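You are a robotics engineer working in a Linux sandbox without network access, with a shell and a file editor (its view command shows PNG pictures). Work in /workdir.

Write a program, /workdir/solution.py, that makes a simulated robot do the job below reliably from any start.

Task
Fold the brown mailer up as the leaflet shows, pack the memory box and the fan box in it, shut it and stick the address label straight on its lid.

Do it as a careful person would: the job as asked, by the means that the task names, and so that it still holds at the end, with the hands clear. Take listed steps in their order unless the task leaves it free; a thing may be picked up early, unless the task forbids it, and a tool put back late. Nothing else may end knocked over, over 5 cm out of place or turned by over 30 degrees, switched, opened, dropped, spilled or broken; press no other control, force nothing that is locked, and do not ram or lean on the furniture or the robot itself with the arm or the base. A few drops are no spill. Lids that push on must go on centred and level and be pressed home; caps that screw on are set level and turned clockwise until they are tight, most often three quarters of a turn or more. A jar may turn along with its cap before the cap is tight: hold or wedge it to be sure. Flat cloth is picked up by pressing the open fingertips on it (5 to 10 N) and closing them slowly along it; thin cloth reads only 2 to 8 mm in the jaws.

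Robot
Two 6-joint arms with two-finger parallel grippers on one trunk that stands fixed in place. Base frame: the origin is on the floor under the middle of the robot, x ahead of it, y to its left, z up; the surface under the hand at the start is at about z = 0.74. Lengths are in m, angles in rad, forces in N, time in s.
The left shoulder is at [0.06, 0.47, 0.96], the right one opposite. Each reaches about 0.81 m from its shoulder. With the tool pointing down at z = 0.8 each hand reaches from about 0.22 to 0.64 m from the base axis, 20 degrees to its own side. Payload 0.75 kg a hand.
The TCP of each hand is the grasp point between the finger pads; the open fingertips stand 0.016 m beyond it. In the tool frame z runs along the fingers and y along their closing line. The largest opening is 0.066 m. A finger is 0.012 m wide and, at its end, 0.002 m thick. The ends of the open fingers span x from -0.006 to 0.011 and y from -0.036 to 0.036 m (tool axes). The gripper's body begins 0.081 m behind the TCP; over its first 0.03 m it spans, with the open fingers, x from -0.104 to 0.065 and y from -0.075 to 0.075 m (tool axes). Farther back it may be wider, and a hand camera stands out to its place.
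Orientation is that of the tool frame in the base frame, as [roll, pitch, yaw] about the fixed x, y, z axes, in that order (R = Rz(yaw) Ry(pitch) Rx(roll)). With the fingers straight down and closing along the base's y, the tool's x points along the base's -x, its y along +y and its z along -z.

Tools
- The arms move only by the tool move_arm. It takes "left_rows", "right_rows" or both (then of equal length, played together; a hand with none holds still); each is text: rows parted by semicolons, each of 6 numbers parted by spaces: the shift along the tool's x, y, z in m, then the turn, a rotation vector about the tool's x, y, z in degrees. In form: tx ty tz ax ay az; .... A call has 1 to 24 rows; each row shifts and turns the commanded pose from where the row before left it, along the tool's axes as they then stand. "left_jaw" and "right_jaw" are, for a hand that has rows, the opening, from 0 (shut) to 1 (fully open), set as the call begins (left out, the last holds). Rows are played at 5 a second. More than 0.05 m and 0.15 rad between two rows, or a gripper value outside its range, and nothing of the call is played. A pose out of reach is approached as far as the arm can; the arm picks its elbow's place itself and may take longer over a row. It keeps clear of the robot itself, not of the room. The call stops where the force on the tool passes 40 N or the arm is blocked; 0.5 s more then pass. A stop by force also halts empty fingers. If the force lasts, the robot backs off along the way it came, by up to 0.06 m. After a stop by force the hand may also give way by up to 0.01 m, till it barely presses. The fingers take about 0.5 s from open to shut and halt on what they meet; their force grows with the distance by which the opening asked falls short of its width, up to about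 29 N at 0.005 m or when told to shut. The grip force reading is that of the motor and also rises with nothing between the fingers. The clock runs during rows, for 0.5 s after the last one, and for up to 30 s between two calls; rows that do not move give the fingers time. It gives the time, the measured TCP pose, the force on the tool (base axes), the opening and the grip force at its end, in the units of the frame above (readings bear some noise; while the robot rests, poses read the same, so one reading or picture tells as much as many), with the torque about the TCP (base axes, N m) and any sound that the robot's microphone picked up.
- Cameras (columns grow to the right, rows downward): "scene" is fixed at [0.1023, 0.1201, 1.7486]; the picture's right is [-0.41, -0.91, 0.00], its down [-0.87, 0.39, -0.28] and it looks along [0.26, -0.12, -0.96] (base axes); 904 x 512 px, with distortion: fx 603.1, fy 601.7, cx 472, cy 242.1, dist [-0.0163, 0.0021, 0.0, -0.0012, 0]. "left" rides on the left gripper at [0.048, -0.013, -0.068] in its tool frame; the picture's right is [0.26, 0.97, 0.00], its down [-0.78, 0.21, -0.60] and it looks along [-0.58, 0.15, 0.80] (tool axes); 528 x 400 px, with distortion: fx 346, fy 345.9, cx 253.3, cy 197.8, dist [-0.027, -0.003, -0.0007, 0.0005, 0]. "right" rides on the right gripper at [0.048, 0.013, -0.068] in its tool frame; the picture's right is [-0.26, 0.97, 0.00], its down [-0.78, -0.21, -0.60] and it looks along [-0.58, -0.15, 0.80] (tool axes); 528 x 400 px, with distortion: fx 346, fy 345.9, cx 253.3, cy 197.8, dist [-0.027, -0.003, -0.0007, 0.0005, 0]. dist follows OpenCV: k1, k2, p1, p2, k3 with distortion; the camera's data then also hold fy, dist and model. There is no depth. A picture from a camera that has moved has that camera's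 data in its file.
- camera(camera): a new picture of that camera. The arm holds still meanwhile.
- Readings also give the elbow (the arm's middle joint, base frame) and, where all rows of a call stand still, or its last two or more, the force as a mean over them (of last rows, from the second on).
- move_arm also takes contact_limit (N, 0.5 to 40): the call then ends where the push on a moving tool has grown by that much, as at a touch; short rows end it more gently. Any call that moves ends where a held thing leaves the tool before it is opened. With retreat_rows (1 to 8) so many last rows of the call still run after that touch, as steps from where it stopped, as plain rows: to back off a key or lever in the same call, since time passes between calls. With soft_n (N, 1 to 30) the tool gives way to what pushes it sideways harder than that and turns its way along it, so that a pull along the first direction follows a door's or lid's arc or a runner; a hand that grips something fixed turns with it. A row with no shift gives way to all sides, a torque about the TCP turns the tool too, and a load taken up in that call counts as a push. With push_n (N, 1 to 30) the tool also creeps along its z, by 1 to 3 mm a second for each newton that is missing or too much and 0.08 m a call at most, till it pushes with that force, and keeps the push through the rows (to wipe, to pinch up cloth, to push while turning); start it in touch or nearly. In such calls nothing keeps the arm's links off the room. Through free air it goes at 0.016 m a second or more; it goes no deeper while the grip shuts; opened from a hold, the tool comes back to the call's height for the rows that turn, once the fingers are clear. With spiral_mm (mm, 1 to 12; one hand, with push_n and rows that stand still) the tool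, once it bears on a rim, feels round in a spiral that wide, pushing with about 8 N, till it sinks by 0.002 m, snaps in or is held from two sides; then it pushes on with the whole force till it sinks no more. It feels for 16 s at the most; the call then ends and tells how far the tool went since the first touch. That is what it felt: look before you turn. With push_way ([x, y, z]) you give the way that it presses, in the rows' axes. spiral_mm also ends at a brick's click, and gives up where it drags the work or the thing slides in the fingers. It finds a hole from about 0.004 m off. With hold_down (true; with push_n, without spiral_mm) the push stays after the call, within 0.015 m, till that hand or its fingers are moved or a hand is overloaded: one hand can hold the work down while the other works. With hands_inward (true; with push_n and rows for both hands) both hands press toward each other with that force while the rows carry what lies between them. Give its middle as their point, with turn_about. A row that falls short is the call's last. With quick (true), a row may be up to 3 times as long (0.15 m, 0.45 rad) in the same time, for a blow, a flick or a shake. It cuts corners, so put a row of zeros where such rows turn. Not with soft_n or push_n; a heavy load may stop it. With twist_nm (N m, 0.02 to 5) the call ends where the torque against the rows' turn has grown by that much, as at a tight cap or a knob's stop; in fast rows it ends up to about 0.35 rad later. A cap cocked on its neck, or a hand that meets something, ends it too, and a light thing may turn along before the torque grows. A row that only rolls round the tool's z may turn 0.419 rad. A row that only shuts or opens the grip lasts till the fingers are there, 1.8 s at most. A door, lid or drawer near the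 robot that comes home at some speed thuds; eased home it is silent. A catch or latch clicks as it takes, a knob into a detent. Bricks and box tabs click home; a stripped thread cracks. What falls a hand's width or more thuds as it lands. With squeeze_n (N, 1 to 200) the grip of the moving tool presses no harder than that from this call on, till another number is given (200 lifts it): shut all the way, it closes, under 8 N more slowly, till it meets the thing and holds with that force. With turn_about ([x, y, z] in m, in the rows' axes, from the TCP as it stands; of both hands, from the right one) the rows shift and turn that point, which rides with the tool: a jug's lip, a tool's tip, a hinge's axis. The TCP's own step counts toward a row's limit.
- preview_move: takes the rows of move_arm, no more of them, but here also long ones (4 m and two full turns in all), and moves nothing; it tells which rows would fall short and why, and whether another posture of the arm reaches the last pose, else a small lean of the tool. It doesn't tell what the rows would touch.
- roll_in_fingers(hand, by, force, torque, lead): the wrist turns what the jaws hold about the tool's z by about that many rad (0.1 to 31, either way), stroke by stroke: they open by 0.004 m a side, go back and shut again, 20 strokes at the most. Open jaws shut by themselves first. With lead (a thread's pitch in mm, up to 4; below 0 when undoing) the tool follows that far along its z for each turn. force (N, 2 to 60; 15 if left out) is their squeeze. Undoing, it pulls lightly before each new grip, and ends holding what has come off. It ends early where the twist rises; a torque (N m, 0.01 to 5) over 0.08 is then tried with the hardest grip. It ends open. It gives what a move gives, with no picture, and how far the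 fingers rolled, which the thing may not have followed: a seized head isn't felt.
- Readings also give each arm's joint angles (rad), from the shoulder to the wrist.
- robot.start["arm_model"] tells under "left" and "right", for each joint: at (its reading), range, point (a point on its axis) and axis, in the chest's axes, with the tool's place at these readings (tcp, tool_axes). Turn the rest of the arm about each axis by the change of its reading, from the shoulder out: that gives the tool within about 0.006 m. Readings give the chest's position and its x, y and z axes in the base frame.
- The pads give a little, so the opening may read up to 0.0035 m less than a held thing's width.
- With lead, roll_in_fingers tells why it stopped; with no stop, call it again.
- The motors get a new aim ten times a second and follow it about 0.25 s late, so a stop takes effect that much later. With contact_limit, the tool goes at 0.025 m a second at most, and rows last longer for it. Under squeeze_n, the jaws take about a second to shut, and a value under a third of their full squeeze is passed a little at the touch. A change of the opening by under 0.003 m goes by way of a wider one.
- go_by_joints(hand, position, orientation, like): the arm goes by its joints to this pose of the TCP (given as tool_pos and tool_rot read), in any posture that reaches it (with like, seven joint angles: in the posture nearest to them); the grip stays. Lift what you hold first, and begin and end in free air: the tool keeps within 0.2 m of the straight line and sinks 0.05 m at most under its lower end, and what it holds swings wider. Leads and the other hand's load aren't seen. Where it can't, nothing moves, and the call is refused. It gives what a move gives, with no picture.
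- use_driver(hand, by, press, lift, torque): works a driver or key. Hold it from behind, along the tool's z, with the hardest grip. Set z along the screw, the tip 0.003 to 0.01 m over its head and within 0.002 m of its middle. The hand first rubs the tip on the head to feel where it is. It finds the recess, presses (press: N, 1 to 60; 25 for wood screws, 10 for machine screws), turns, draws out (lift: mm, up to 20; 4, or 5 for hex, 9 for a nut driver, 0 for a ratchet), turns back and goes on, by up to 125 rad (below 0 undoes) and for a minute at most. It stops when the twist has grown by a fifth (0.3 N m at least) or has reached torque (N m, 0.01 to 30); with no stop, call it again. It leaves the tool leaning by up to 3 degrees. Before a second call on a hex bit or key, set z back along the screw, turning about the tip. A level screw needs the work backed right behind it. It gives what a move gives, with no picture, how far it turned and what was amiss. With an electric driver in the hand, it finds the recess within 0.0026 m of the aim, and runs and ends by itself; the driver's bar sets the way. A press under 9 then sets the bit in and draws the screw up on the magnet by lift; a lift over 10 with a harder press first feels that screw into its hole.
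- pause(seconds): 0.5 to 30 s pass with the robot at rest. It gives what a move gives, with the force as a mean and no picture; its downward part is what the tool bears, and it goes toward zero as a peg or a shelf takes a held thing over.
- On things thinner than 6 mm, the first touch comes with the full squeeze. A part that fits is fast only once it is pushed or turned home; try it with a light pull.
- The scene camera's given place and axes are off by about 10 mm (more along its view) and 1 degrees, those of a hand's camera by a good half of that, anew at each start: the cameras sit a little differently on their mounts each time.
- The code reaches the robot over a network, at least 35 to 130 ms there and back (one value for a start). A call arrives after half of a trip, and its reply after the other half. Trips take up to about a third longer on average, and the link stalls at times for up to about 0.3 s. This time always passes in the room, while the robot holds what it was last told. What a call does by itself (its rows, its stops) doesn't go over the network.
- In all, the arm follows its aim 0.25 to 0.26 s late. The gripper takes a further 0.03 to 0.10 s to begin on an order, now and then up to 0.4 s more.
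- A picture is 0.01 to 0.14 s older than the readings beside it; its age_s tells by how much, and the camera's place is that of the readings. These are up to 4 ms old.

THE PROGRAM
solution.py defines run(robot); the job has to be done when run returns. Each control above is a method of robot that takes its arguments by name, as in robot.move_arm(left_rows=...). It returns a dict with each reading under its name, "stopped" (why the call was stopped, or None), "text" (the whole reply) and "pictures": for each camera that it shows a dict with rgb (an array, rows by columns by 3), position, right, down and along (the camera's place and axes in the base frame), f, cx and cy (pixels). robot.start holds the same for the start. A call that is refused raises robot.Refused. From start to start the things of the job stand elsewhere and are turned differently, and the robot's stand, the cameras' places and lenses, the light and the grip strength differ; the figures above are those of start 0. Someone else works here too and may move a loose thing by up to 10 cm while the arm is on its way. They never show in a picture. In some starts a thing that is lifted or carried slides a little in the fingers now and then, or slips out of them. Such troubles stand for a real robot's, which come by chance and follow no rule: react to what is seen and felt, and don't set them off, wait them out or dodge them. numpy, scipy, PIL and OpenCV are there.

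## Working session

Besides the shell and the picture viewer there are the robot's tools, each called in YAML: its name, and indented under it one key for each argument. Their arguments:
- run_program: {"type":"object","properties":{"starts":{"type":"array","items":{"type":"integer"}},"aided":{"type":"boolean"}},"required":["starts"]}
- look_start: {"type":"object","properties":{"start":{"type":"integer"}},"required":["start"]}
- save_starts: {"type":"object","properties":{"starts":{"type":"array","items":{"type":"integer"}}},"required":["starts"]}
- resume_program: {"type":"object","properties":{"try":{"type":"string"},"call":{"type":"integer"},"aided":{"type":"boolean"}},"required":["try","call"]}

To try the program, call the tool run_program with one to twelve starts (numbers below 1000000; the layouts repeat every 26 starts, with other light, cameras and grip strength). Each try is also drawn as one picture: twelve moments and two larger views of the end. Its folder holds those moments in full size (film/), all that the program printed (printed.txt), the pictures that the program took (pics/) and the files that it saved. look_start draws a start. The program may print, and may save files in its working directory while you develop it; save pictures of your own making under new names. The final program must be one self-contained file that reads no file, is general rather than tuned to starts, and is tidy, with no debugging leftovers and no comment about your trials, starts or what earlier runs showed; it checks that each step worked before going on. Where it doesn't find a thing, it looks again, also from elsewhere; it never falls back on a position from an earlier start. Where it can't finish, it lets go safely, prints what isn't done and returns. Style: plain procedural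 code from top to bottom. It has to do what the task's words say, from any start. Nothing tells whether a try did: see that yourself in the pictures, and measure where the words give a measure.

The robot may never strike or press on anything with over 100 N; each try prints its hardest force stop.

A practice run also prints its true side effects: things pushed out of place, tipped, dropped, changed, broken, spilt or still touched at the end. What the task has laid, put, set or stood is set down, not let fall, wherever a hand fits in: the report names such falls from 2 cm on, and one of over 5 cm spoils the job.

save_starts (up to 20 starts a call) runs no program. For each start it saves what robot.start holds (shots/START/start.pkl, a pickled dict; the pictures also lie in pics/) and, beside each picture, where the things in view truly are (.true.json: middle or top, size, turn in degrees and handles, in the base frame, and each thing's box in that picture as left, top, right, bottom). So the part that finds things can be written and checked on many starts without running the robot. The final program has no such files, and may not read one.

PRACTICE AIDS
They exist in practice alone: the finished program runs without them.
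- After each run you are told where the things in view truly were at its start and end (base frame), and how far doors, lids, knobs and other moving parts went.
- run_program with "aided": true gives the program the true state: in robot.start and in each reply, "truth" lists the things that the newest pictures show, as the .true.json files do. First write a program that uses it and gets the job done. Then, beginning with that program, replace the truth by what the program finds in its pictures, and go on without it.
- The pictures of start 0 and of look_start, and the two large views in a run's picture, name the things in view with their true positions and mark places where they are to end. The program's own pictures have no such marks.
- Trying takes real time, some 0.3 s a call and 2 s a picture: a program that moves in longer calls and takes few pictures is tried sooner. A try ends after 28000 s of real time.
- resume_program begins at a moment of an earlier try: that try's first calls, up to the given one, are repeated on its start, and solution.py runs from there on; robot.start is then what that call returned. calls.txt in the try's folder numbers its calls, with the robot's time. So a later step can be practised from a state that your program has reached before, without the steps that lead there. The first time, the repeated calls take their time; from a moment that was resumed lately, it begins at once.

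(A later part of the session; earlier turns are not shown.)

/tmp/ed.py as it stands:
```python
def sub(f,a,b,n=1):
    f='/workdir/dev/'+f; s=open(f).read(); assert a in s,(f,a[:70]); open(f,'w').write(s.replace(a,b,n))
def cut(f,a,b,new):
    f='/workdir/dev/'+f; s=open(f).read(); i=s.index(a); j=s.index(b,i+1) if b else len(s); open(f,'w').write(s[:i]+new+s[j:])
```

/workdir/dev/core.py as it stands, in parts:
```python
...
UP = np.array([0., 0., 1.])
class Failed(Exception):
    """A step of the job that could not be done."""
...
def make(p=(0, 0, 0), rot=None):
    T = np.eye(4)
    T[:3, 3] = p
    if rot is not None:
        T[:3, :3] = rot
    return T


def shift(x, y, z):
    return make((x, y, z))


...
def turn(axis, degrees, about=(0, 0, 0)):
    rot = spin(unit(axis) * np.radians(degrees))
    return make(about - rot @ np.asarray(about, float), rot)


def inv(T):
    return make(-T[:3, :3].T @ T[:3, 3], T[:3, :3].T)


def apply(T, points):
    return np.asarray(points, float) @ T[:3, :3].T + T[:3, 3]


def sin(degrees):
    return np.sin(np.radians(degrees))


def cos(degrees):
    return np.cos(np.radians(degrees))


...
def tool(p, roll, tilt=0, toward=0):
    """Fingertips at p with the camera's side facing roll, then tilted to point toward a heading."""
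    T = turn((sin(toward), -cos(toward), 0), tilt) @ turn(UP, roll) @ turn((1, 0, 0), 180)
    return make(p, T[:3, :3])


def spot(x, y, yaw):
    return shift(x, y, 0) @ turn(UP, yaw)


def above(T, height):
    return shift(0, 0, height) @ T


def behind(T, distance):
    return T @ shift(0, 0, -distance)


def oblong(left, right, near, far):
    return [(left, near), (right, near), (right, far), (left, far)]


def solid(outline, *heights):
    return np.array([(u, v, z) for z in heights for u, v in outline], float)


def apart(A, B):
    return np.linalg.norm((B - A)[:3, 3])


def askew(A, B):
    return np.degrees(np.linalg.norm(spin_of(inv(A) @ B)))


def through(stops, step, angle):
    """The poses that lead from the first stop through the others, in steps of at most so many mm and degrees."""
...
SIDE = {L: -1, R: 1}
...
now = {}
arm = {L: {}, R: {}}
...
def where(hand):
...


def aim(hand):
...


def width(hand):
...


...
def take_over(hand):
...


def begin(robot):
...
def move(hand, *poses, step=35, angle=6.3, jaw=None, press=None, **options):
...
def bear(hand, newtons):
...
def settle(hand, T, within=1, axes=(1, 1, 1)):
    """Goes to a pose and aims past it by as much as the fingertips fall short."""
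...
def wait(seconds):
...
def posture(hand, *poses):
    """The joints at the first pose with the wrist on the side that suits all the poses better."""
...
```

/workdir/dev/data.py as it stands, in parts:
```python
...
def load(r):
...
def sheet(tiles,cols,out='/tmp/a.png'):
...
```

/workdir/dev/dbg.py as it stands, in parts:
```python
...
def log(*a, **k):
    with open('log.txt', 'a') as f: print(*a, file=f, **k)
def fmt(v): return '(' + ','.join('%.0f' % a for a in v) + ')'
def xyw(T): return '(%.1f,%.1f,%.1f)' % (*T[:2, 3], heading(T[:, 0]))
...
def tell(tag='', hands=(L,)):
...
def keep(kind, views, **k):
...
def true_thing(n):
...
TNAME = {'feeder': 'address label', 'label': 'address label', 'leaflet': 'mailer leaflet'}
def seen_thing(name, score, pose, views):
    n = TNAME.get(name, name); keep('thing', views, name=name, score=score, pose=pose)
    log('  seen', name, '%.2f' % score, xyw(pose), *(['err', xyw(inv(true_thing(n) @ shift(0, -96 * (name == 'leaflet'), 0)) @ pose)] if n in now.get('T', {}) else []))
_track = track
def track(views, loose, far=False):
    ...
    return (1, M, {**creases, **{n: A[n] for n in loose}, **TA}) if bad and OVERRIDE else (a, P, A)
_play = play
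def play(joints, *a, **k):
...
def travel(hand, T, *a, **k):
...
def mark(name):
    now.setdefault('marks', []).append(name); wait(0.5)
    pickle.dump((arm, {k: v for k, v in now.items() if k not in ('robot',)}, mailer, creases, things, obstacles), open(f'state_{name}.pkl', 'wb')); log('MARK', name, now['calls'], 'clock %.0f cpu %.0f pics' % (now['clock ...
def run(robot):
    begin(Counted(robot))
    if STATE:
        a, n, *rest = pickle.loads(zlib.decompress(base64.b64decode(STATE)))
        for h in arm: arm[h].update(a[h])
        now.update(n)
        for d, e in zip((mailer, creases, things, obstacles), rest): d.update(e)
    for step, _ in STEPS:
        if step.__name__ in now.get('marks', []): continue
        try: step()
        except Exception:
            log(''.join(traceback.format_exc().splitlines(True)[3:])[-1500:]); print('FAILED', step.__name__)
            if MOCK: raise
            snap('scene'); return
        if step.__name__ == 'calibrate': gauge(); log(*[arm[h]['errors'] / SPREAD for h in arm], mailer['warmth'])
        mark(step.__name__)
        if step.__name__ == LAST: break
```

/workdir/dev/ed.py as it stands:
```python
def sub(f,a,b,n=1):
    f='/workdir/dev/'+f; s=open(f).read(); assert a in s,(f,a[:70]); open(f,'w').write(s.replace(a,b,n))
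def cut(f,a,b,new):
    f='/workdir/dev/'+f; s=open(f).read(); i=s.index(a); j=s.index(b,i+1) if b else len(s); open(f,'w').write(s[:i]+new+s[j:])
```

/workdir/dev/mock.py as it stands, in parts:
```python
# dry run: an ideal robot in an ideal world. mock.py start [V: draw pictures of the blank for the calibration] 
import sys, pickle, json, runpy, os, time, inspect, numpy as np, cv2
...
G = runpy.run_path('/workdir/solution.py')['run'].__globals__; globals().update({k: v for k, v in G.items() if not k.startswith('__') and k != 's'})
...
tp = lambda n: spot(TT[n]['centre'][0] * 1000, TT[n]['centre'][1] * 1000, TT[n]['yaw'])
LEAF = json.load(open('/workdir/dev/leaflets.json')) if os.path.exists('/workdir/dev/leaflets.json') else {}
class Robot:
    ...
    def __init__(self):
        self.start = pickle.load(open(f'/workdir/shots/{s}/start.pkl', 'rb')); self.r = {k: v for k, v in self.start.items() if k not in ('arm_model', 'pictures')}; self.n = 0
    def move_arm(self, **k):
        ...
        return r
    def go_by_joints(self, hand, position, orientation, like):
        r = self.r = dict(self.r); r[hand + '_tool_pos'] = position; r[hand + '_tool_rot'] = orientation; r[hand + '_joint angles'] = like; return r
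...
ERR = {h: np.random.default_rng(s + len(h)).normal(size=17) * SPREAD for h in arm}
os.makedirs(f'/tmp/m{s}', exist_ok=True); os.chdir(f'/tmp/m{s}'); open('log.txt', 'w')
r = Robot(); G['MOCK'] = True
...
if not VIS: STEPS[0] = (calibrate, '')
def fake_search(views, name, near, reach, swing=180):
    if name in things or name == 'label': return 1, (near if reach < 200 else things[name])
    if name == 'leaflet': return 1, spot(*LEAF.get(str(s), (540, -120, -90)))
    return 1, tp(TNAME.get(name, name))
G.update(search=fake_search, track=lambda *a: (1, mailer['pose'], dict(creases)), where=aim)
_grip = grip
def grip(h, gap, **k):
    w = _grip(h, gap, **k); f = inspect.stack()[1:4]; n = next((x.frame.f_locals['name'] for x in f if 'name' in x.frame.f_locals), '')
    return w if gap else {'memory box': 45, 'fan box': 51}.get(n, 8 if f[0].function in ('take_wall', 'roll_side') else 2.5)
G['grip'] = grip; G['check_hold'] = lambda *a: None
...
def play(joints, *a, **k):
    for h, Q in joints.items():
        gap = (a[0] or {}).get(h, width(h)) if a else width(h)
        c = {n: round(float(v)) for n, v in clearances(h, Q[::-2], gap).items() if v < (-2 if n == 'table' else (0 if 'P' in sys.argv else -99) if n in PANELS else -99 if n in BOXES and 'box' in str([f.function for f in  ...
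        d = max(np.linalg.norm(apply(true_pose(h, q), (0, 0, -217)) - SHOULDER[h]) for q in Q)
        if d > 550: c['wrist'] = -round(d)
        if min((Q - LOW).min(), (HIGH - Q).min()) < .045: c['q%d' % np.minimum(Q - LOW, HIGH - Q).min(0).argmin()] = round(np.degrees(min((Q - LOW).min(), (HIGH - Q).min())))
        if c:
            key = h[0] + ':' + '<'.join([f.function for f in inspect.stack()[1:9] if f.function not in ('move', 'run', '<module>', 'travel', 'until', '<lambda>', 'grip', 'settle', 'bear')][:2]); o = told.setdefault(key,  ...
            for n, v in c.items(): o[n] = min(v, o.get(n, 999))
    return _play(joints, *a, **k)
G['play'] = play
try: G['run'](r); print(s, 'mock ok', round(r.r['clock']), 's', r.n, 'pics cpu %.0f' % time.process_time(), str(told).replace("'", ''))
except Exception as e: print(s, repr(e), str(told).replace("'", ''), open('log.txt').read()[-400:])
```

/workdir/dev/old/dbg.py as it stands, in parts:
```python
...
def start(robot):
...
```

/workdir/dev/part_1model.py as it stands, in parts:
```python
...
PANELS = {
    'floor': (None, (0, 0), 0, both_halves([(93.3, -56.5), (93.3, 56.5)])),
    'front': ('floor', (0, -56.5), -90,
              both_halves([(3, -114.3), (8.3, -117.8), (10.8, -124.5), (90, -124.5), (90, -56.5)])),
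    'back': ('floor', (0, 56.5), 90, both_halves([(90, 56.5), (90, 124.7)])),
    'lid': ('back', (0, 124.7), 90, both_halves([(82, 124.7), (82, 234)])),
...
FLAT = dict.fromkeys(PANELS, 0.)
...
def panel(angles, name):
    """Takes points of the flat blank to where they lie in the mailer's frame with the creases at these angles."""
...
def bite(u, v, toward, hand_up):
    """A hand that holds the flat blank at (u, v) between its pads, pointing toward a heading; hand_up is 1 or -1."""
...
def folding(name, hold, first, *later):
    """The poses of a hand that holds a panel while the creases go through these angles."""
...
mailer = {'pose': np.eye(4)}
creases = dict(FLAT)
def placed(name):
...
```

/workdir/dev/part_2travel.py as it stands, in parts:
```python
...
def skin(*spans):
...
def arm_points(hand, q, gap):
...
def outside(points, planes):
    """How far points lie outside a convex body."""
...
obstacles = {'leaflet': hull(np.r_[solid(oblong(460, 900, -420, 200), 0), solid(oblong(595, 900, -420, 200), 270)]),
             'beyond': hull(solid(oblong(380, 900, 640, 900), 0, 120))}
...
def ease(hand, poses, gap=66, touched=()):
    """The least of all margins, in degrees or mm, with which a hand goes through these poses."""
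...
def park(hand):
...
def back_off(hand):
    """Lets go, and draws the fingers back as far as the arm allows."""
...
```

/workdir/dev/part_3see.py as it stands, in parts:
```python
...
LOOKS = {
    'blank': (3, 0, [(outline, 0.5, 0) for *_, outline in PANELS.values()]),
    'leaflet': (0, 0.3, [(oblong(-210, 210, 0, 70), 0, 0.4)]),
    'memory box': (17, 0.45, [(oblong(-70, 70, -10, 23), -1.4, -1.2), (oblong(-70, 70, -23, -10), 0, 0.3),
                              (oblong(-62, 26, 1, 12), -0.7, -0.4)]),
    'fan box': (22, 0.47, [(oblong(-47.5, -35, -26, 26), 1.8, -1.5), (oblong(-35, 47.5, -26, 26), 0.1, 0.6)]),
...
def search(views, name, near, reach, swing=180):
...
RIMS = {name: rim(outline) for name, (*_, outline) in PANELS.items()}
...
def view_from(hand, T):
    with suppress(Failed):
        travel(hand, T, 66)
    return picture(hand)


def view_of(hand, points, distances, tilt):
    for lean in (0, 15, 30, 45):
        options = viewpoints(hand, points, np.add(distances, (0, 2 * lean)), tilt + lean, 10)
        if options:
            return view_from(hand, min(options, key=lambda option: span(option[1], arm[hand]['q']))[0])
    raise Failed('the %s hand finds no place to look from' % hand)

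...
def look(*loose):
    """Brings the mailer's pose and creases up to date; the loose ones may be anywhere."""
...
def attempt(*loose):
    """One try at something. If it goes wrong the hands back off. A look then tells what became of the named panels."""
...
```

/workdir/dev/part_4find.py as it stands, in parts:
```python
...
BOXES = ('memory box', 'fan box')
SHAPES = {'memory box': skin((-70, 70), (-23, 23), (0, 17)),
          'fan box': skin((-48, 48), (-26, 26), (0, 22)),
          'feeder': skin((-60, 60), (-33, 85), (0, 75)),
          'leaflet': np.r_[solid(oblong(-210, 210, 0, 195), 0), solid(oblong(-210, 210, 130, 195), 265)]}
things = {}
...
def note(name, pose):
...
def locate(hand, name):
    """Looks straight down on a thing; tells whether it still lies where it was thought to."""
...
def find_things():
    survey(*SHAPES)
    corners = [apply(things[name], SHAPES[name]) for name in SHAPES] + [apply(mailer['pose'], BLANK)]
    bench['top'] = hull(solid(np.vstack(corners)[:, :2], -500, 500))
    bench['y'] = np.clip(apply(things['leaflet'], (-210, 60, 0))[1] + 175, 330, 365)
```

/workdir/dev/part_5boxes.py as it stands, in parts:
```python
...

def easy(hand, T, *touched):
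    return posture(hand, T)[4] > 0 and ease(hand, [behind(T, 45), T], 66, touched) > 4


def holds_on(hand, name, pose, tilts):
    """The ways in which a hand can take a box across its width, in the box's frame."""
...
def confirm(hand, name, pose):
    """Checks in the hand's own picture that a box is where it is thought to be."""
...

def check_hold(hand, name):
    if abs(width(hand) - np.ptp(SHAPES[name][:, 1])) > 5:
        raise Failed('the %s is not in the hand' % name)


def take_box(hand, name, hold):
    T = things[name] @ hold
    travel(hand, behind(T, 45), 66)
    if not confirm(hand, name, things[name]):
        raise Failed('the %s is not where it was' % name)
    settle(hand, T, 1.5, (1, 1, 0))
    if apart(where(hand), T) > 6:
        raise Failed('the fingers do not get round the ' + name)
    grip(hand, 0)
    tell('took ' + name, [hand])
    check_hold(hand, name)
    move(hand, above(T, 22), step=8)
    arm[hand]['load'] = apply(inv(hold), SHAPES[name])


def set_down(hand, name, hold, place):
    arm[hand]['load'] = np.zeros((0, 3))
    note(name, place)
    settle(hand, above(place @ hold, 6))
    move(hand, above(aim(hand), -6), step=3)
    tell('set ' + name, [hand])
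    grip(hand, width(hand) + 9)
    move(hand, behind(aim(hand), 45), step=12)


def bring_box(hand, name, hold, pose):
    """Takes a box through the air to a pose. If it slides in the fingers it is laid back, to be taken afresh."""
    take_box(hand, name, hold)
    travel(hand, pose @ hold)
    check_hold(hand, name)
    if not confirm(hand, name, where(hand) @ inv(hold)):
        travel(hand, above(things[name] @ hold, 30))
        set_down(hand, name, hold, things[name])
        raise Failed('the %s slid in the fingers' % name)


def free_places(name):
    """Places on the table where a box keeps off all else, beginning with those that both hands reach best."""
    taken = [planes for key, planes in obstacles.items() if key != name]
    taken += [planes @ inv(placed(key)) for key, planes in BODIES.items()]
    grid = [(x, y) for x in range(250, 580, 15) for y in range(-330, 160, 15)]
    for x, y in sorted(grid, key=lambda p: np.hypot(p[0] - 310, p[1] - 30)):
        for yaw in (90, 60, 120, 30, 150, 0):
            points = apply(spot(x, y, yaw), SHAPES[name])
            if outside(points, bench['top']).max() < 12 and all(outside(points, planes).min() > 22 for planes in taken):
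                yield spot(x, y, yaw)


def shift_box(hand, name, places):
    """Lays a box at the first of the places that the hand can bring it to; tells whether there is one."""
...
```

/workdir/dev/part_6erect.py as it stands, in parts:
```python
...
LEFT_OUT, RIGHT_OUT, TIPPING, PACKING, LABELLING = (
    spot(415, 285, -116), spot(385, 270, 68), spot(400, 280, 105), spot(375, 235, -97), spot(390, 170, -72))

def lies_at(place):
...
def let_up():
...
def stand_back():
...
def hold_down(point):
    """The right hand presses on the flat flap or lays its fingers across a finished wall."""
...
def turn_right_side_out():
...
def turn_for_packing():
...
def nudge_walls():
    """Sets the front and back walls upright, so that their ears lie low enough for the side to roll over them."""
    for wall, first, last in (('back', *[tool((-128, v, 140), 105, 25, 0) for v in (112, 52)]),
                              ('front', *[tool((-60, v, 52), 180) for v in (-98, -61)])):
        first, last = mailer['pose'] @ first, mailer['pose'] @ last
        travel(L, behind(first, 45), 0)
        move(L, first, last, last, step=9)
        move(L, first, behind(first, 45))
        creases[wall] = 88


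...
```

```bash
cd /workdir/dev; python3 - <<'E'
from ed import *
cut('part_5boxes.py',"def check_hold","def take_box",'''def in_hand(hand, name):
    return abs(width(hand) - np.ptp(SHAPES[name][:, 1])) < 5


''')
sub('part_5boxes.py',"    check_hold(hand, name)\n    move(hand, above(T, 22)","    if not in_hand(hand, name):\n        raise Failed('the %s is not in the hand' % name)\n    move(hand, above(T, 22)")
cut('part_5boxes.py',"    travel(hand, pose @ hold)","def free_places",'''    with suppress(Failed):
        travel(hand, pose @ hold)
        if confirm(hand, name, where(hand) @ inv(hold)) and in_hand(hand, name):
            return
    if in_hand(hand, name):
        travel(hand, above(things[name] @ hold, 30))
        set_down(hand, name, hold, things[name])
    raise Failed('the %s slipped in the fingers' % name)


''')
sub('part_5boxes.py',"width(hand) + 9","width(hand) + 8")
E
cat > part_7shut.py <<'E'


# ---------------------------------------------------------------- packing

LEAN = 9


def in_tray(name):
    """The boxes lie one on the other in the middle, where the wings and the tuck flap pass them."""
    return mailer['pose'] @ shift(0, -4, 3 if name == 'memory box' else 20)


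def overhang(name):
    """How far a box reaches out of the room that is meant for it."""
    return (np.abs(apply(inv(in_tray(name)) @ things[name], SHAPES[name]))[:, :2] - (73.5, 34)).max()


def packing_holds(name, pose):
    return holds_on(L, name, pose, (0, 15, -15))


def lower_in(name, hold):
    """The hand comes down ahead of the folded wing and leans away from the upright lid."""
    end = turn(UP, 0 if hold[0, 0] > 0 else 180)
    place = above(in_tray(name), 4) @ turn((1, 0, 0), LEAN, (0, -24, 0))
    bring_box(L, name, hold, place @ shift(0, -12, 92 - place[2, 3]) @ end)
    move(L, place @ shift(0, 0, 70 - place[2, 3]) @ end @ hold, step=8)
    set_down(L, name, hold, place @ end)
    move(L, behind(aim(L), 35))
    note(name, in_tray(name) @ end)


def straighten(name):
    hold = turn((1, 0, 0), LEAN) @ tool((0, 0, 9), 0)
    T = min(things[name], things[name] @ turn(UP, 180), key=lambda pose: askew(pose, mailer['pose'])) @ hold
    travel(L, behind(T, 80), np.ptp(SHAPES[name][:, 1]) + 11)
    move(L, T, step=10)
    grip(L, 0)
    settle(L, above(in_tray(name) @ inv(T @ inv(hold)) @ where(L), 4))
    grip(L, width(L) + 8)
    move(L, behind(aim(L), 80), step=15)
    note(name, in_tray(name) @ hold @ inv(T) @ things[name])


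def pack():
    for name in BOXES:
        while overhang(name) > 0:
            turn_for_packing()
            with attempt():
                if overhang(name) < 30:
                    straighten(name)
                elif not packing_holds(name, things[name]):
                    if not any(shift_box(hand, name, (T for T in free_places(name) if packing_holds(name, T)))
                               for hand in (R, L)):
                        raise Failed('no hand reaches the ' + name)
                    continue
                elif locate(L, name) and (holds := packing_holds(name, things[name])):
                    lower_in(name, holds[0])
            locate(L, name)


# ---------------------------------------------------------------- shutting the lid

def crease_wing(side):
    """One open finger pushes the wing round; then the jaws pinch it against the lid."""
    def at(u, v):
        toward = 90 + s * np.interp(u, (70, 125), (90, 120))
        tilt = np.interp(u, (45, 125), (62, 40 if side == L else 70))
        return lid @ tool((s * u, v, 128), toward, tilt, toward) @ shift(0, s * 33, 0)

    s, name = SIDE[side], side + ' wing'
    lid = placed('lid') @ inv(panel({**FLAT, 'back': 90}, 'lid'))
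    path = [at(82 + 46 * cos(a) + 4 * sin(a), 56.5 - 46 * sin(a) + 6 * cos(a))
            for a in np.linspace(min(creases[name], 90) - 16, 90, 11)] + [at(u, 14.5) for u in (70, 55, 37)]
    travel(L, behind(path[0], 40), 66, path)
    move(L, *path, step=12)
    grip(L, 20)
    tell(name, [L])
    wait(8)
    grip(L, 66)
    move(L, behind(aim(L), 95), step=15)
    creases[name] = 95


def fold_right_wing():
    while creases['right wing'] < 88:
        turn_right_side_out()
        with attempt('right wing', 'back'):
            hold_down(ON_LEFT_WALL)
            crease_wing(R)


def crease_tuck():
    def poses(hold, first, last):
        return [mailer['pose'] @ T for T in folding('tuck', hold, {**creases, 'tuck': first}, {'tuck': last})]

    holds = [bite(-56, 277, toward, up) for toward in (-20, -32, -45) for up in (1, -1)]
    hold = max(holds, key=lambda hold: ease(L, poses(hold, 0, 100)[::6], 3, PANELS))
    path = poses(hold, creases['tuck'], 100)
    travel(L, behind(path[0], 55), 40, path)
    move(L, path[0], step=12)
    grip(L, 0)
    move(L, *path)
    tell('tuck bent', [L])
    wait(7)
    move(L, *poses(hold, 100, 58))
    grip(L, 16)
    move(L, behind(aim(L), 55))
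    creases['tuck'] = 58


def lower_lid():
    """One open finger keeps the tuck flap bent in while the other presses the lid down."""
    def at(lid, tuck):
        tip = apply(panel({**creases, 'lid': lid, 'tuck': tuck}, 'tuck'), (-25, 271, 0))
        lean = max(-5, lid - np.degrees(np.arccos((37 * sin(tuck) + 2) / gap)))
        return mailer['pose'] @ tool(tip, 180, lean, 90) @ shift(0, gap / 2, 0)

    gap = 60
    stages = [(creases['lid'], creases['tuck'] - 8), (15, 72), (42, 82), (50, 100), (55, 114), (68, 110)]
    travel(L, above(at(*stages[0]), 30), gap)
    for first, last in zip(stages, stages[1:]):
        move(L, *[at(*stage) for stage in np.linspace(first, last, 6)], step=12)
        if last[0] > 45:
            settle(L, at(*last), 3)
        tell(last, [L])
    move(L, mailer['pose'] @ tool((-25, -10, 70), 180, -8, 90) @ shift(0, -gap / 2, 0), step=3, angle=3)
    bear(L, 8)
    tell('down', [L])
    wait(8)
    let_up()
    move(L, above(aim(L), 40), step=5, press=0 * UP)
    creases.update({'lid': 90, 'tuck': 90})


def shut():
    while creases['lid'] + creases['back'] < 173:
        fold_right_wing()
        turn_for_packing()
        if creases['left wing'] < 88:
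            with attempt('left wing', 'back'):
                hold_down(ON_RIGHT_WALL)
                crease_wing(L)
        elif creases['tuck'] < 45:
            with attempt('tuck', 'back'):
                hold_down(ON_RIGHT_WALL)
                crease_tuck()
        else:
            with attempt('lid', 'tuck'):
                hold_down(BY_RIGHT_WALL)
                lower_lid()
E
cat > part_8label.py <<'E'


# ---------------------------------------------------------------- the label

def push_to_labelling():
    fingers = tool((-101, 0, 25), 180, 25, 0)
    while not lies_at(LABELLING):
        with attempt('floor'):
            stand_back()
            travel(L, mailer['pose'] @ shift(-15, 0, 0) @ fingers, 66)
            move(L, *[T @ fingers for T in through([mailer['pose'], mailer['pose'], LABELLING], 6, 2)], step=6)
            move(L, behind(aim(L), 40))
            mailer['pose'] = LABELLING


def at_label_end(pitch, hand_up, lift, gap):
    """The lower finger under the label's free end, which it has bent up by the angle lift."""
    end = shift(5, -33 - 24 * cos(lift), 75 + 24 * sin(lift))
    return things['feeder'] @ end @ turn((-1, 0, 0), pitch) @ shift(0, 0, gap / 2 - 1.5) @ bite(0, 11, 120, hand_up)


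def over_lid(hand_up, height):
    """The hand at this height over the lid, with the label's far end lying at the lid's back edge."""
    return (mailer['pose'] @ shift(23, 57 - np.sqrt(100 ** 2 - height ** 2), 70 + height)
            @ turn((-1, 0, 0), max(18, 26 - height / 5)) @ shift(0, 0, -1.5) @ bite(0, 0, 120, hand_up))


def peel_label():
    """Takes the label's free end and peels the label off; tells which way up the hand holds it."""
    def margin(choice):
        poses = [at_label_end(*choice, -5, 36), at_label_end(*choice, 50, 0), over_lid(choice[1], 50), over_lid(choice[1], 5)]
        return min(ease(R, poses, 36, ['feeder', *PANELS]), 10)

    pitch, hand_up = max([(pitch, up) for pitch in (55, 60, 65, 70) for up in (1, -1)], key=margin)
    under = at_label_end(pitch, hand_up, -5, 36)
    ahead = make(-15 * things['feeder'][:3, 1]) @ under
    travel(R, above(ahead, 27), 36, [over_lid(hand_up, 50)])
    move(R, ahead, step=6)
    settle(R, under, 1.5)
    move(R, *[at_label_end(pitch, hand_up, lift, 36) for lift in np.linspace(5, pitch - 5, 7)])
    for gap in (26, 16, 7):
        move(R, at_label_end(pitch, hand_up, pitch - 5, gap), step=3, jaw=gap)
    grip(R, 0)
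    tell('label gripped', [R])
    top = above(things['feeder'], 75)
    hold = inv(top @ turn((-1, 0, 0), pitch, (0, -33, 0))) @ aim(R)
    move(R, *[top @ turn((-1, 0, 0), angle, (0, v, 0)) @ hold for angle, v in np.linspace((pitch, -33), (36, 62), 16)], step=4)
    move(R, above(aim(R), 25), step=5)
    arm[R]['load'] = apply(inv(hold), skin((-38, 38), (-57, 57), (-25, 0)))
    return hand_up


def dab(v, height=69):
    return mailer['pose'] @ tool((20, v, height), 180, 25, 0)


def see_label(pose):
    view = view_of(L, apply(pose, solid(oblong(-60, 60, -80, 80), 0)), (220, 270), 15)
    score, seen = search([view], 'label', pose, 25, 18)
    seen_thing('label', score, seen, [view], pose)
    if score < LOOKS['label'][1]:
        raise Failed('the label is not seen')
    return seen


def lay_label(hand_up):
    """Lowers the label onto the lid, far end first; the left hand holds it there while the right one lets go."""
    hover = above(over_lid(hand_up, 50), 20)
    travel(R, above(hover, 25))
    settle(R, hover)
    seen = see_label(mailer['pose'] @ shift(18, 57, 90) @ turn((-1, 0, 0), 30) @ shift(0, -57, 0))
    travel(L, behind(dab(20), 90), 20)
    settle(R, above(hover, -12))
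    move(R, *[over_lid(hand_up, height) for height in (50, 40, 30, 20, 10, 5)], step=3)
    tell('laid', [R])
    arm[R]['load'] = np.zeros((0, 3))
    move(L, dab(20, 80))
    move(L, dab(20), step=4)
    bear(L, 6)
    grip(R, 14)
    move(R, make(-22 * mailer['pose'][:3, 1] + 3 * UP) @ aim(R), step=3)
    move(R, above(aim(R), 40))
    move(L, dab(20, 82), step=5, press=0 * UP)


def press_label():
    for v in (-10, -20, -30, 0, 10, 30):
        move(L, dab(v, 82), jaw=40)
        move(L, dab(v), step=5)
        bear(L, 5)
        move(L, dab(v, 82), step=7, press=0 * UP)


def stick_label():
    while not locate(R, 'feeder'):
        pass
    lay_label(peel_label())
    park(R)
    press_label()
    look('lid')
    see_label(mailer['pose'] @ shift(20, 0, 70))
E
cat > part_9run.py <<'E'


# ---------------------------------------------------------------- the job

STEPS = [(calibrate, 'find the mailer'),
         (find_things, 'find the boxes and the label'),
         (make_room, 'make room for folding'),
         (fold_front, 'fold the front wall'),
         (fold_back, 'fold the back wall'),
         (fold_left_ears, 'fold the left ears'),
         (fold_left_side, 'fold the left side'),
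         (fold_right_ears, 'fold the right ears'),
         (fold_right_side, 'fold the right side'),
         (fold_right_wing, 'fold the right wing'),
         (pack, 'pack the boxes'),
         (shut, 'shut the lid'),
         (push_to_labelling, 'bring the mailer to the label'),
         (stick_label, 'stick the label on')]


def run(robot):
    begin(robot)
    for done, (step, _) in enumerate(STEPS):
        now['tries'] = 12
        try:
            step()
        except (Failed, robot.Refused) as trouble:
            print('Stopped: %s. Not done: %s.' % (trouble, '; '.join(text for _, text in STEPS[done:])))
            for hand in arm:
                take_over(hand)
                back_off(hand)
            break
    for hand in arm:
        with suppress(Failed, robot.Refused):
            park(hand)
E
python3 - <<'E'
from ed import *
cut('dbg.py',"def seen_thing","_track = track",'''def seen_thing(name, score, pose, views, near=None):
    n = TNAME.get(name, name); keep('thing', views, name=name, score=score, pose=pose, near=near); t = now.get('T', {}).get(n)
    log(f"  #{now['calls']} seen", name, '%.2f' % score, xyw(pose) if near is None else 'off' + xyw(inv(near) @ pose), *(['err', xyw(inv(true_thing(n) @ shift(0, -96 * (name == 'leaflet'), 0)) @ pose), 'z%.0f t%.0f' % (t['centre'][2] * 1000 - 740, t.get('tilt', 0))] if t else []))
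''')
sub('dbg.py','mailer, creases, things, obstacles)','mailer, creases, things, obstacles, bench)',9)
sub('dbg.py',"        try: step()","        now['tries'] = 9\n        try: step()")
sub('dbg.py',"def fmt(v)","_print = print\ndef print(*a, **k): return _print(*a, **k) if k or a[0] == 'FAILED' else log('>>', *a)\ndef fmt(v)")
cut('mock.py',"def fake_search","_play = play",'''def fake_search(views, name, near, reach, swing=180):
    if name in things or name == 'label': return 1, (near if reach < 200 else things[name])
    return 1, tp(TNAME.get(name, name))
G.update(search=fake_search, find_leaflet=lambda v: (1, spot(*LEAF[str(s)])), track=lambda *a: (1, mailer['pose'], dict(creases)), where=aim, confirm=lambda *a: True, in_hand=lambda *a: True)
if 'F' in sys.argv: G['look'] = lambda *a: None
_grip = grip
def grip(h, gap, **k): _grip(h, gap, **k); return 8
G['grip'] = grip
''')
sub('mock.py',"print(s, 'mock ok',","print(s, 'mock ok', [l[:70] for l in open('log.txt') if l.startswith(('>>', 'NO'))][:4],")
sub('mock.py',"'box' in str([f.function for f in inspect.stack()[1:6]])","'B' not in sys.argv")
import json
# foot poses: from truth where known, else read off the layout picture
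L={1:(507,-161,-88),4:(543,-85,-90),13:(543,-85,-90),5:(476,-161,-92),6:(590,-151,-91),8:(507,-131,-92),15:(475,-127,-97),17:(522,-129,-96),18:(470,-131,-91),20:(498,-197,-89),21:(526,-25,-88),7:(593,-83,-93),10:(517,-77,-89),16:(592,-88,-90),
 0:(545,-125,-88),2:(635,-30,-90),3:(560,-120,-89),9:(595,-50,-89),11:(575,-40,-95),12:(505,-165,-85),14:(535,-130,-89),19:(555,-120,-90),22:(575,-130,-92),23:(600,-80,-90),24:(630,-105,-90),25:(560,-175,-84)}
json.dump(L,open('leaflets.json','w'))
E
nproc; ./b -; cd ..; time python3 dev/mock.py 0
```

```text
2
21:47:16
FAILED make_room
real	0m1.156s
user	0m1.115s
sys	0m0.113s
```

```bash
cd /workdir; sed -i "s/^os.makedirs(f'\/tmp\/m{s}'/print = _print\n&/" dev/mock.py; tail -12 /tmp/m0/log.txt
```

```text
    return min(outside(points, obstacles['leaflet']).min(), 25).round()
           ^^^^^^^^^^^^^^^^^^^^^^^^^^^^^^^^^^^^^^^^^^^^^^^^^^^^^^^^^^
AttributeError: 'int' object has no attribute 'round'

>> 0 AttributeError("'int' object has no attribute 'round'") {r:park<calibrate: {wrist: -556}} tion.py", line 1361, in blank_route
    return max([last], [make(last[:3, 3], first[:3, :3]), last], [make(first[:3, 3], last[:3, :3]), last], key=room)
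  File "/workdir/solution.py", line 1359, in room
    return min(outside(points, obstacles['leaflet']).min(), 25).round()
           ^^^^^^^^^^^^^^^^^^^^^^^^^^^^^^^^^^^^^^^^^^^^^^^^^^^^^^^^^^
AttributeError: 'int' object has no attribute 'round'
```

```bash
cd /workdir/dev; sed -i "s/return min(outside(points, obstacles\['leaflet'\]).min(), 25).round()/return round(min(outside(points, obstacles['leaflet']).min(), 25))/" part_6erect.py; ./b -; cd ..; time python3 dev/mock.py 0; grep MARK /tmp/m0/log.txt
```

```text
21:54:22
0 mock ok ['>> Trying again: no hand reaches the memory box\n', '>> Trying again: no hand reaches the fan box\n'] 1051 s 65 pics cpu 28 {r:park<calibrate: {wrist: -556}, r:view_from<view_of: {wrist: -561}, r:take_box<bring_box: {wrist: -552}, l:catch<start_back: {beyond: -2}, l:start_back<fold_back: {beyond: -13}, l:push_round<fold_left_ears: {wrist: -556}, l:nudge_walls<fold_left_side: {wrist: -582}, l:catch<raise_left_side: {beyond: -1}, l:push_round<fold_right_ears: {beyond: -10, wrist: -558}, r:bring_box<shift_box: {wrist: -560}, r:set_down<shift_box: {wrist: -561}, l:crease_wing<shut: {wrist: -551}, l:lay_label<stick_label: {other arm: -11}, r:lay_label<stick_label: {other arm: -15}}
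MARK calibrate 7 clock 6 cpu 1 pics 1
MARK find_things 17 clock 16 cpu 1 pics 4
MARK make_room 31 clock 36 cpu 2 pics 5
MARK fold_front 79 clock 116 cpu 3 pics 11
MARK fold_back 133 clock 228 cpu 4 pics 17
MARK fold_left_ears 177 clock 328 cpu 6 pics 23
MARK fold_left_side 218 clock 420 cpu 7 pics 27
MARK fold_right_ears 260 clock 515 cpu 8 pics 33
MARK fold_right_side 299 clock 603 cpu 9 pics 37
MARK fold_right_wing 313 clock 633 cpu 10 pics 39
MARK pack 429 clock 819 cpu 25 pics 52
MARK shut 484 clock 933 cpu 26 pics 58
MARK push_to_labelling 496 clock 957 cpu 27 pics 60
MARK stick_label 562 clock 1051 cpu 28 pics 65
real	0m25.370s
user	0m27.894s
sys	0m0.318s
```

```bash
cd /workdir/dev; python3 - <<'E'
from ed import *
sub('part_5boxes.py','''def easy(hand, T, *touched):
    return posture(hand, T)[4] > 0 and ease(hand, [behind(T, 45), T], 66, touched) > 4''','''def easy(hand, T, name):
    return posture(hand, T)[4] > 0 and ease(hand, [behind(T, 45), T], 66, [name, 'other arm']) > 4''')
sub('mock.py',"        if c:\n","""        if 'Y' in sys.argv and h == L:
            P = np.vstack([arm_points(h, q, gap) for q in Q]); P = P[(P[:, 2] < 125) & (P[:, 0] > 400)]; c.pop('beyond', 0)
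            if len(P) and P[:, 1].max() > 590: p = P[P[:, 1].argmax()].round(); c['Y'] = -float(p[1] + p[0] / 1e3 + p[2] / 1e6).__round__(6)
        if c:\n""")
E
./b -; cd ..; python3 dev/mock.py 0 Y F; grep -l -i speaker shots/*/pics/*.true.json | head -3; python3 - <<'E'
import json,glob
print({t['name'] for f in glob.glob('/workdir/shots/*/pics/*.true.json') for t in json.load(open(f))['things'] if 'brown mailer' not in t['name']})
E
cat > /tmp/t2.py <<'E'
exec(open('/workdir/dev/data.py').read())
tiles=[]
for s in (5,6,8,15,17,18,19,20,23,24):
    d=pickle.load(open(f'/workdir/shots/{s}/start.pkl','rb'))['pictures']['scene']; im=d['rgb'].copy()
    def px(P):
        P=np.array(P)/1000+[0,0,.74]-d['position']; z=P@d['along']; return np.int32(np.c_[d['f']*(P@d['right'])/z+d['cx'],d['f']*(P@d['down'])/z+d['cy']])
    for y in (570,640): cv2.polylines(im,[px([(380,y,0),(700,y,0)])],False,(0,255,0) if y==640 else (255,0,0),1)
    c=px([(520,660,0)])[0]; r=int(np.linalg.norm(px([(520,460,0)])[0]-c))
    tiles.append(cv2.putText(cv2.resize(cv2.getRectSubPix(im,(2*r,2*r),(float(c[0]),float(c[1]))),(260,260)),str(s),(5,20),0,.7,(0,255,0),2))
sheet(tiles,5)
E
python3 /tmp/t2.py
```

```text
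21:55:14
0 mock ok [] 790 s 14 pics cpu 10 {r:park<calibrate: {wrist: -556}, r:view_from<view_of: {wrist: -552}, r:take_box<bring_box: {wrist: -552}, l:start_flap<fold_back: {Y: -624.428121}, l:catch<start_back: {Y: -645.417122}, l:start_back<fold_back: {Y: -653.604088}, l:push_round<fold_left_ears: {wrist: -552, Y: -614.404114}, l:carry_by_front<fold_left_ears: {Y: -614.404114}, l:nudge_walls<fold_left_side: {wrist: -582}, l:catch<raise_left_side: {Y: -641.476099}, l:swing<raise_left_side: {Y: -604.476083}, l:push_round<fold_right_ears: {Y: -634.403109, wrist: -558}, r:bring_box<shift_box: {wrist: -560}, r:set_down<shift_box: {wrist: -561}, r:park<locate: {wrist: -561}, l:crease_wing<shut: {wrist: -551}, l:lay_label<stick_label: {other arm: -11}, r:lay_label<stick_label: {other arm: -15}}
{'mailer leaflet', 'fan box', 'address label', 'label feeder', 'memory box'}
```

View /tmp/a.png

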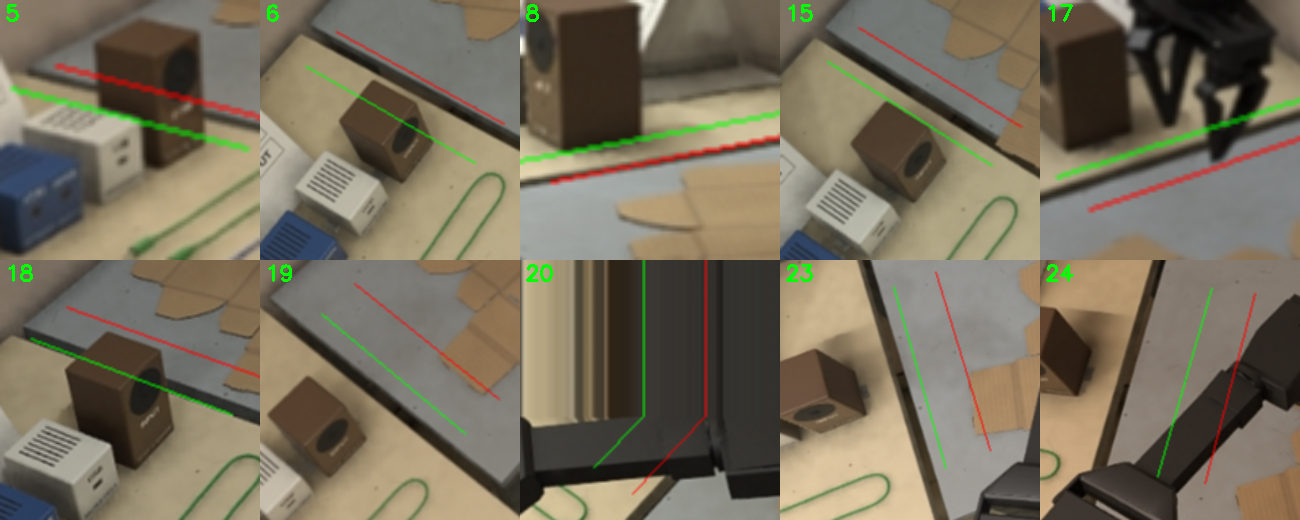

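```bash
cd /workdir/dev; python3 - <<'E'
from ed import *
sub('part_4find.py',"+ 175, 330, 365)","+ 175, 310, 365)")
sub('part_6erect.py',"spot(415, 285, -116)","spot(412, 275, -116)")
sub('part_6erect.py',"tool((-128, v, 140), 105, 25, 0) for v in (112, 52)","tool((-128, v, 140), 110, 35, 8) for v in (108, 52)")
sub('part_6erect.py',"travel(L, behind(first, 45), 0)\n        move(L, first, last, last, step=9)\n        move(L, first, behind(first, 45))","travel(L, behind(first, 25), 0)\n        move(L, first, last, last, step=9)\n        move(L, first, behind(first, 25))")
sub('mock.py',"if d > 550","if d > 565")
sub('mock.py',"        if c:\n","""        if c:\n""")
sub('mock.py',"try: G['run'](r)","""_carry = carry; _drag = drag
def swept(*places):
    P = np.vstack([apply(T @ panel(creases, n), RIMS[n][0]) for T in through([mailer['pose'], *places], 10, 3) for n in PANELS])
    for n in SHAPES:
        d = outside(P, obstacles[n]).min()
        if d < 10 and things[n][2, 3] < 1: told.setdefault('SWEPT', {})[n] = round(d)
def carry(*p): swept(*p); _carry(*p)
def drag(p): swept(p); told['drag'] = round(apart(p, mailer['pose'])); _drag(p)
_set = set_down
def set_down(h, n, hold, p): told['sets'] = told.get('sets', '') + h[0] + n[0] + ' '; _set(h, n, hold, p)
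G.update(carry=carry, drag=drag, set_down=set_down)
try: G['run'](r)""")
E
./b -; cd ..; time (seq 0 25 | OMP_NUM_THREADS=1 OPENBLAS_NUM_THREADS=1 xargs -P2 -I{} python3 dev/mock.py {} F | cut -c1-520 | sed 's/l:lay_label<stick_label: {other arm: -[0-9]*}, r:lay_label<stick_label: {other arm: -[0-9]*}//; s/mock ok//')
```

```text
21:55:46
1  [] 783 s 13 pics cpu 7 {SWEPT: {leaflet: 4}, drag: 98, l:push_round<fold_right_ears: {beyond: -10}, sets: rm lm rf lf , }
0  [] 788 s 14 pics cpu 8 {sets: rf rm lm rf lf , drag: 48, l:push_round<fold_right_ears: {beyond: -10}, }
FAILED fold_front
2 Failed('it did not work in several tries') {r:park<calibrate: {wrist: -572}, l:swing<crease_front: {q3: -7}, r:back_off<attempt: {wrist: -567, q4: -6}} r/solution.py", line 1401, in fold_front
    with attempt('front'):
         ~~~~~~~^^^^^^^^^
    return next(self.gen)
  File "/workdir/solution.py", line 913, in attempt
    raise Failed('it did not work in several tries')
<run_path>.Failed: it did not work in several tries


FAILED pack
3 Failed('it did not work in several tries') {drag: 55, l:push_round<fold_right_ears: {beyond: -10}, sets: rm lm } ~~^^
  File "/workdir/solution.py", line 1664, in pack
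    with attempt():
         ~~~~~~~^^
    return next(self.gen)
  File "/workdir/solution.py", line 913, in attempt
    raise Failed('it did not work in several tries')
<run_path>.Failed: it did not work in several tries


4  [] 733 s 13 pics cpu 8 {r:park<calibrate: {wrist: -566}, SWEPT: {memory box: 0, fan box: 10, leaflet: 4}, drag: 83, l:push_round<fold_right_ears: {beyond: -10}, r:bring_box<shift_box: {wrist: -566}, sets: rm lm lf , }
FAILED pack
5 Failed('it did not work in several tries') {SWEPT: {leaflet: 10}, drag: 62, l:push_round<fold_right_ears: {beyond: -10}, sets: rm lm } ~~^^
  File "/workdir/solution.py", line 1664, in pack
    with attempt():
         ~~~~~~~^^
    return next(self.gen)
  File "/workdir/solution.py", line 913, in attempt
    raise Failed('it did not work in several tries')
<run_path>.Failed: it did not work in several tries


6  [] 761 s 13 pics cpu 8 {drag: 15, l:push_round<fold_right_ears: {beyond: -10}, sets: lm lm rf lf , r:bring_box<shift_box: {wrist: -566}, r:set_down<set_down: {wrist: -568}, r:park<locate: {wrist: -568}, }
7  [] 782 s 14 pics cpu 9 {r:park<calibrate: {wrist: -584}, l:bring_box<shift_box: {wrist: -567}, sets: lm lm lm rf lf , l:set_down<set_down: {wrist: -567}, l:push_round<fold_right_ears: {beyond: -10}, l:take_box<bring_box: {wrist: -567}, r:bring_box<shift_box: {wrist: -566}, r:set_down<set_down: {wrist: -568}, r:park<locate: {wrist: -568}, }
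8  [] 754 s 13 pics cpu 7 {r:park<calibrate: {wrist: -576}, sets: lm lm rf lf , l:push_round<fold_right_ears: {beyond: -10}, r:peel_label<stick_label: {own arm: -5}, }
FAILED fold_front
10 Failed('it did not work in several tries') {r:park<calibrate: {wrist: -571}, l:swing<crease_front: {q3: -7}, r:back_off<attempt: {wrist: -567, q4: -6}} r/solution.py", line 1401, in fold_front
    with attempt('front'):
         ~~~~~~~^^^^^^^^^
    return next(self.gen)
  File "/workdir/solution.py", line 913, in attempt
    raise Failed('it did not work in several tries')
<run_path>.Failed: it did not work in several tries


FAILED pack
9 Failed('it did not work in several tries') {r:park<calibrate: {wrist: -595}, sets: lf , drag: 20, l:catch<start_back: {beyond: -5}, l:start_back<fold_back: {beyond: -19}, l:push_round<fold_right_ears: {beyond: -10}} ~~^^
  File "/workdir/solution.py", line 1664, in pack
    with attempt():
         ~~~~~~~^^
    return next(self.gen)
  File "/workdir/solution.py", line 913, in attempt
    raise Failed('it did not work in several tries')
<run_path>.Failed: it did not work in several tries


FAILED stick_label
12 Failed('the right arm does not reach') {SWEPT: {leaflet: 6}, drag: 120, l:push_round<fold_right_ears: {beyond: -10}, sets: rm lm rf lf , r:peel_label<stick_label: {feeder: -3, q3: -52}} : press}, **options)
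         ^^^^^^^^^^^^^^^^^^^^^^^^^^^^^^^^^^^^^^^^^^^^^^^^^^^^
  File "/workdir/dev/mock.py", line 67, in play
    return _play(joints, *a, **k)
  File "/workdir/solution.py", line 1973, in play
    return _play(joints, *a, **k)
  File "/workdir/solution.py", line 327, in play
    raise Failed('the %s arm does not reach' % hand)
<run_path>.Failed: the right arm does not reach


11  [] 773 s 13 pics cpu 8 {r:park<calibrate: {wrist: -587}, sets: lm lm lm lf , drag: 52, l:catch<start_back: {beyond: -5}, l:start_back<fold_back: {beyond: -22}, l:push_round<fold_right_ears: {beyond: -10}, }
13  [] 755 s 13 pics cpu 8 {r:park<calibrate: {wrist: -581}, sets: rm lm rf lf , drag: 94, l:push_round<fold_right_ears: {beyond: -10}, }
14  [] 785 s 13 pics cpu 8 {SWEPT: {leaflet: 0}, drag: 110, l:push_round<fold_right_ears: {beyond: -10}, sets: rm lm rf lf , }
15  [] 754 s 13 pics cpu 7 {r:park<calibrate: {wrist: -589}, r:take_box<bring_box: {wrist: -566}, r:bring_box<shift_box: {wrist: -566}, sets: rm lm rf lf , drag: 81, l:push_round<fold_right_ears: {beyond: -10}, r:peel_label<stick_label: {platform: 2, own arm: -6}, }
FAILED pack
16 Failed('it did not work in several tries') {r:park<calibrate: {wrist: -576}, sets: rf , l:push_round<fold_right_ears: {beyond: -10}} ~~^^
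  File "/workdir/solution.py", line 1664, in pack
    with attempt():
         ~~~~~~~^^
    return next(self.gen)
  File "/workdir/solution.py", line 913, in attempt
    raise Failed('it did not work in several tries')
<run_path>.Failed: it did not work in several tries


17  [] 742 s 12 pics cpu 7 {SWEPT: {leaflet: 9}, drag: 57, l:push_round<fold_right_ears: {beyond: -10}, sets: lm rf lf , }
FAILED stick_label
18 Failed('the right arm does not reach') {sets: rm lm rf lf , drag: 41, SWEPT: {leaflet: 6}, l:push_round<fold_right_ears: {beyond: -10}, r:peel_label<stick_label: {feeder: -2, q5: -9}} : press}, **options)
         ^^^^^^^^^^^^^^^^^^^^^^^^^^^^^^^^^^^^^^^^^^^^^^^^^^^^
  File "/workdir/dev/mock.py", line 67, in play
    return _play(joints, *a, **k)
  File "/workdir/solution.py", line 1973, in play
    return _play(joints, *a, **k)
  File "/workdir/solution.py", line 327, in play
    raise Failed('the %s arm does not reach' % hand)
<run_path>.Failed: the right arm does not reach


19  [] 788 s 14 pics cpu 8 {r:park<calibrate: {wrist: -588}, sets: rm rm lm rf lf , l:push_round<fold_right_ears: {beyond: -10}, }
20  [] 776 s 13 pics cpu 8 {drag: 95, l:push_round<fold_right_ears: {beyond: -10}, sets: rm lm rf lf , r:peel_label<stick_label: {own arm: 1}, }
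22  [] 768 s 13 pics cpu 8 {sets: rm lm rf lf , drag: 17, l:push_round<fold_right_ears: {beyond: -10}, }
21  [] 756 s 13 pics cpu 8 {r:park<calibrate: {wrist: -599}, sets: lm lm lm lf , drag: 69, l:start_flap<fold_back: {beyond: -13}, l:catch<start_back: {beyond: -15}, l:start_back<fold_back: {beyond: -38}, l:push_round<fold_left_ears: {beyond: -6}, l:carry_by_front<fold_left_ears: {beyond: -6}, l:push_round<fold_right_ears: {beyond: -10}, }
FAILED pack
24 Failed('it did not work in several tries') {sets: rm rm lm , l:push_round<fold_right_ears: {beyond: -10}} ~~^^
  File "/workdir/solution.py", line 1664, in pack
    with attempt():
         ~~~~~~~^^
    return next(self.gen)
  File "/workdir/solution.py", line 913, in attempt
    raise Failed('it did not work in several tries')
<run_path>.Failed: it did not work in several tries


25  [] 769 s 13 pics cpu 8 {drag: 17, l:push_round<fold_right_ears: {beyond: -10}, sets: rm lm rf lf , }
FAILED pack
23 Failed('it did not work in several tries') {r:park<calibrate: {wrist: -573}, SWEPT: {leaflet: 6}, drag: 39, l:push_round<fold_right_ears: {beyond: -10}} ~~^^
  File "/workdir/solution.py", line 1664, in pack
    with attempt():
         ~~~~~~~^^
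    return next(self.gen)
  File "/workdir/solution.py", line 913, in attempt
    raise Failed('it did not work in several tries')
<run_path>.Failed: it did not work in several tries


real	1m46.494s
user	3m18.410s
sys	0m2.493s
```

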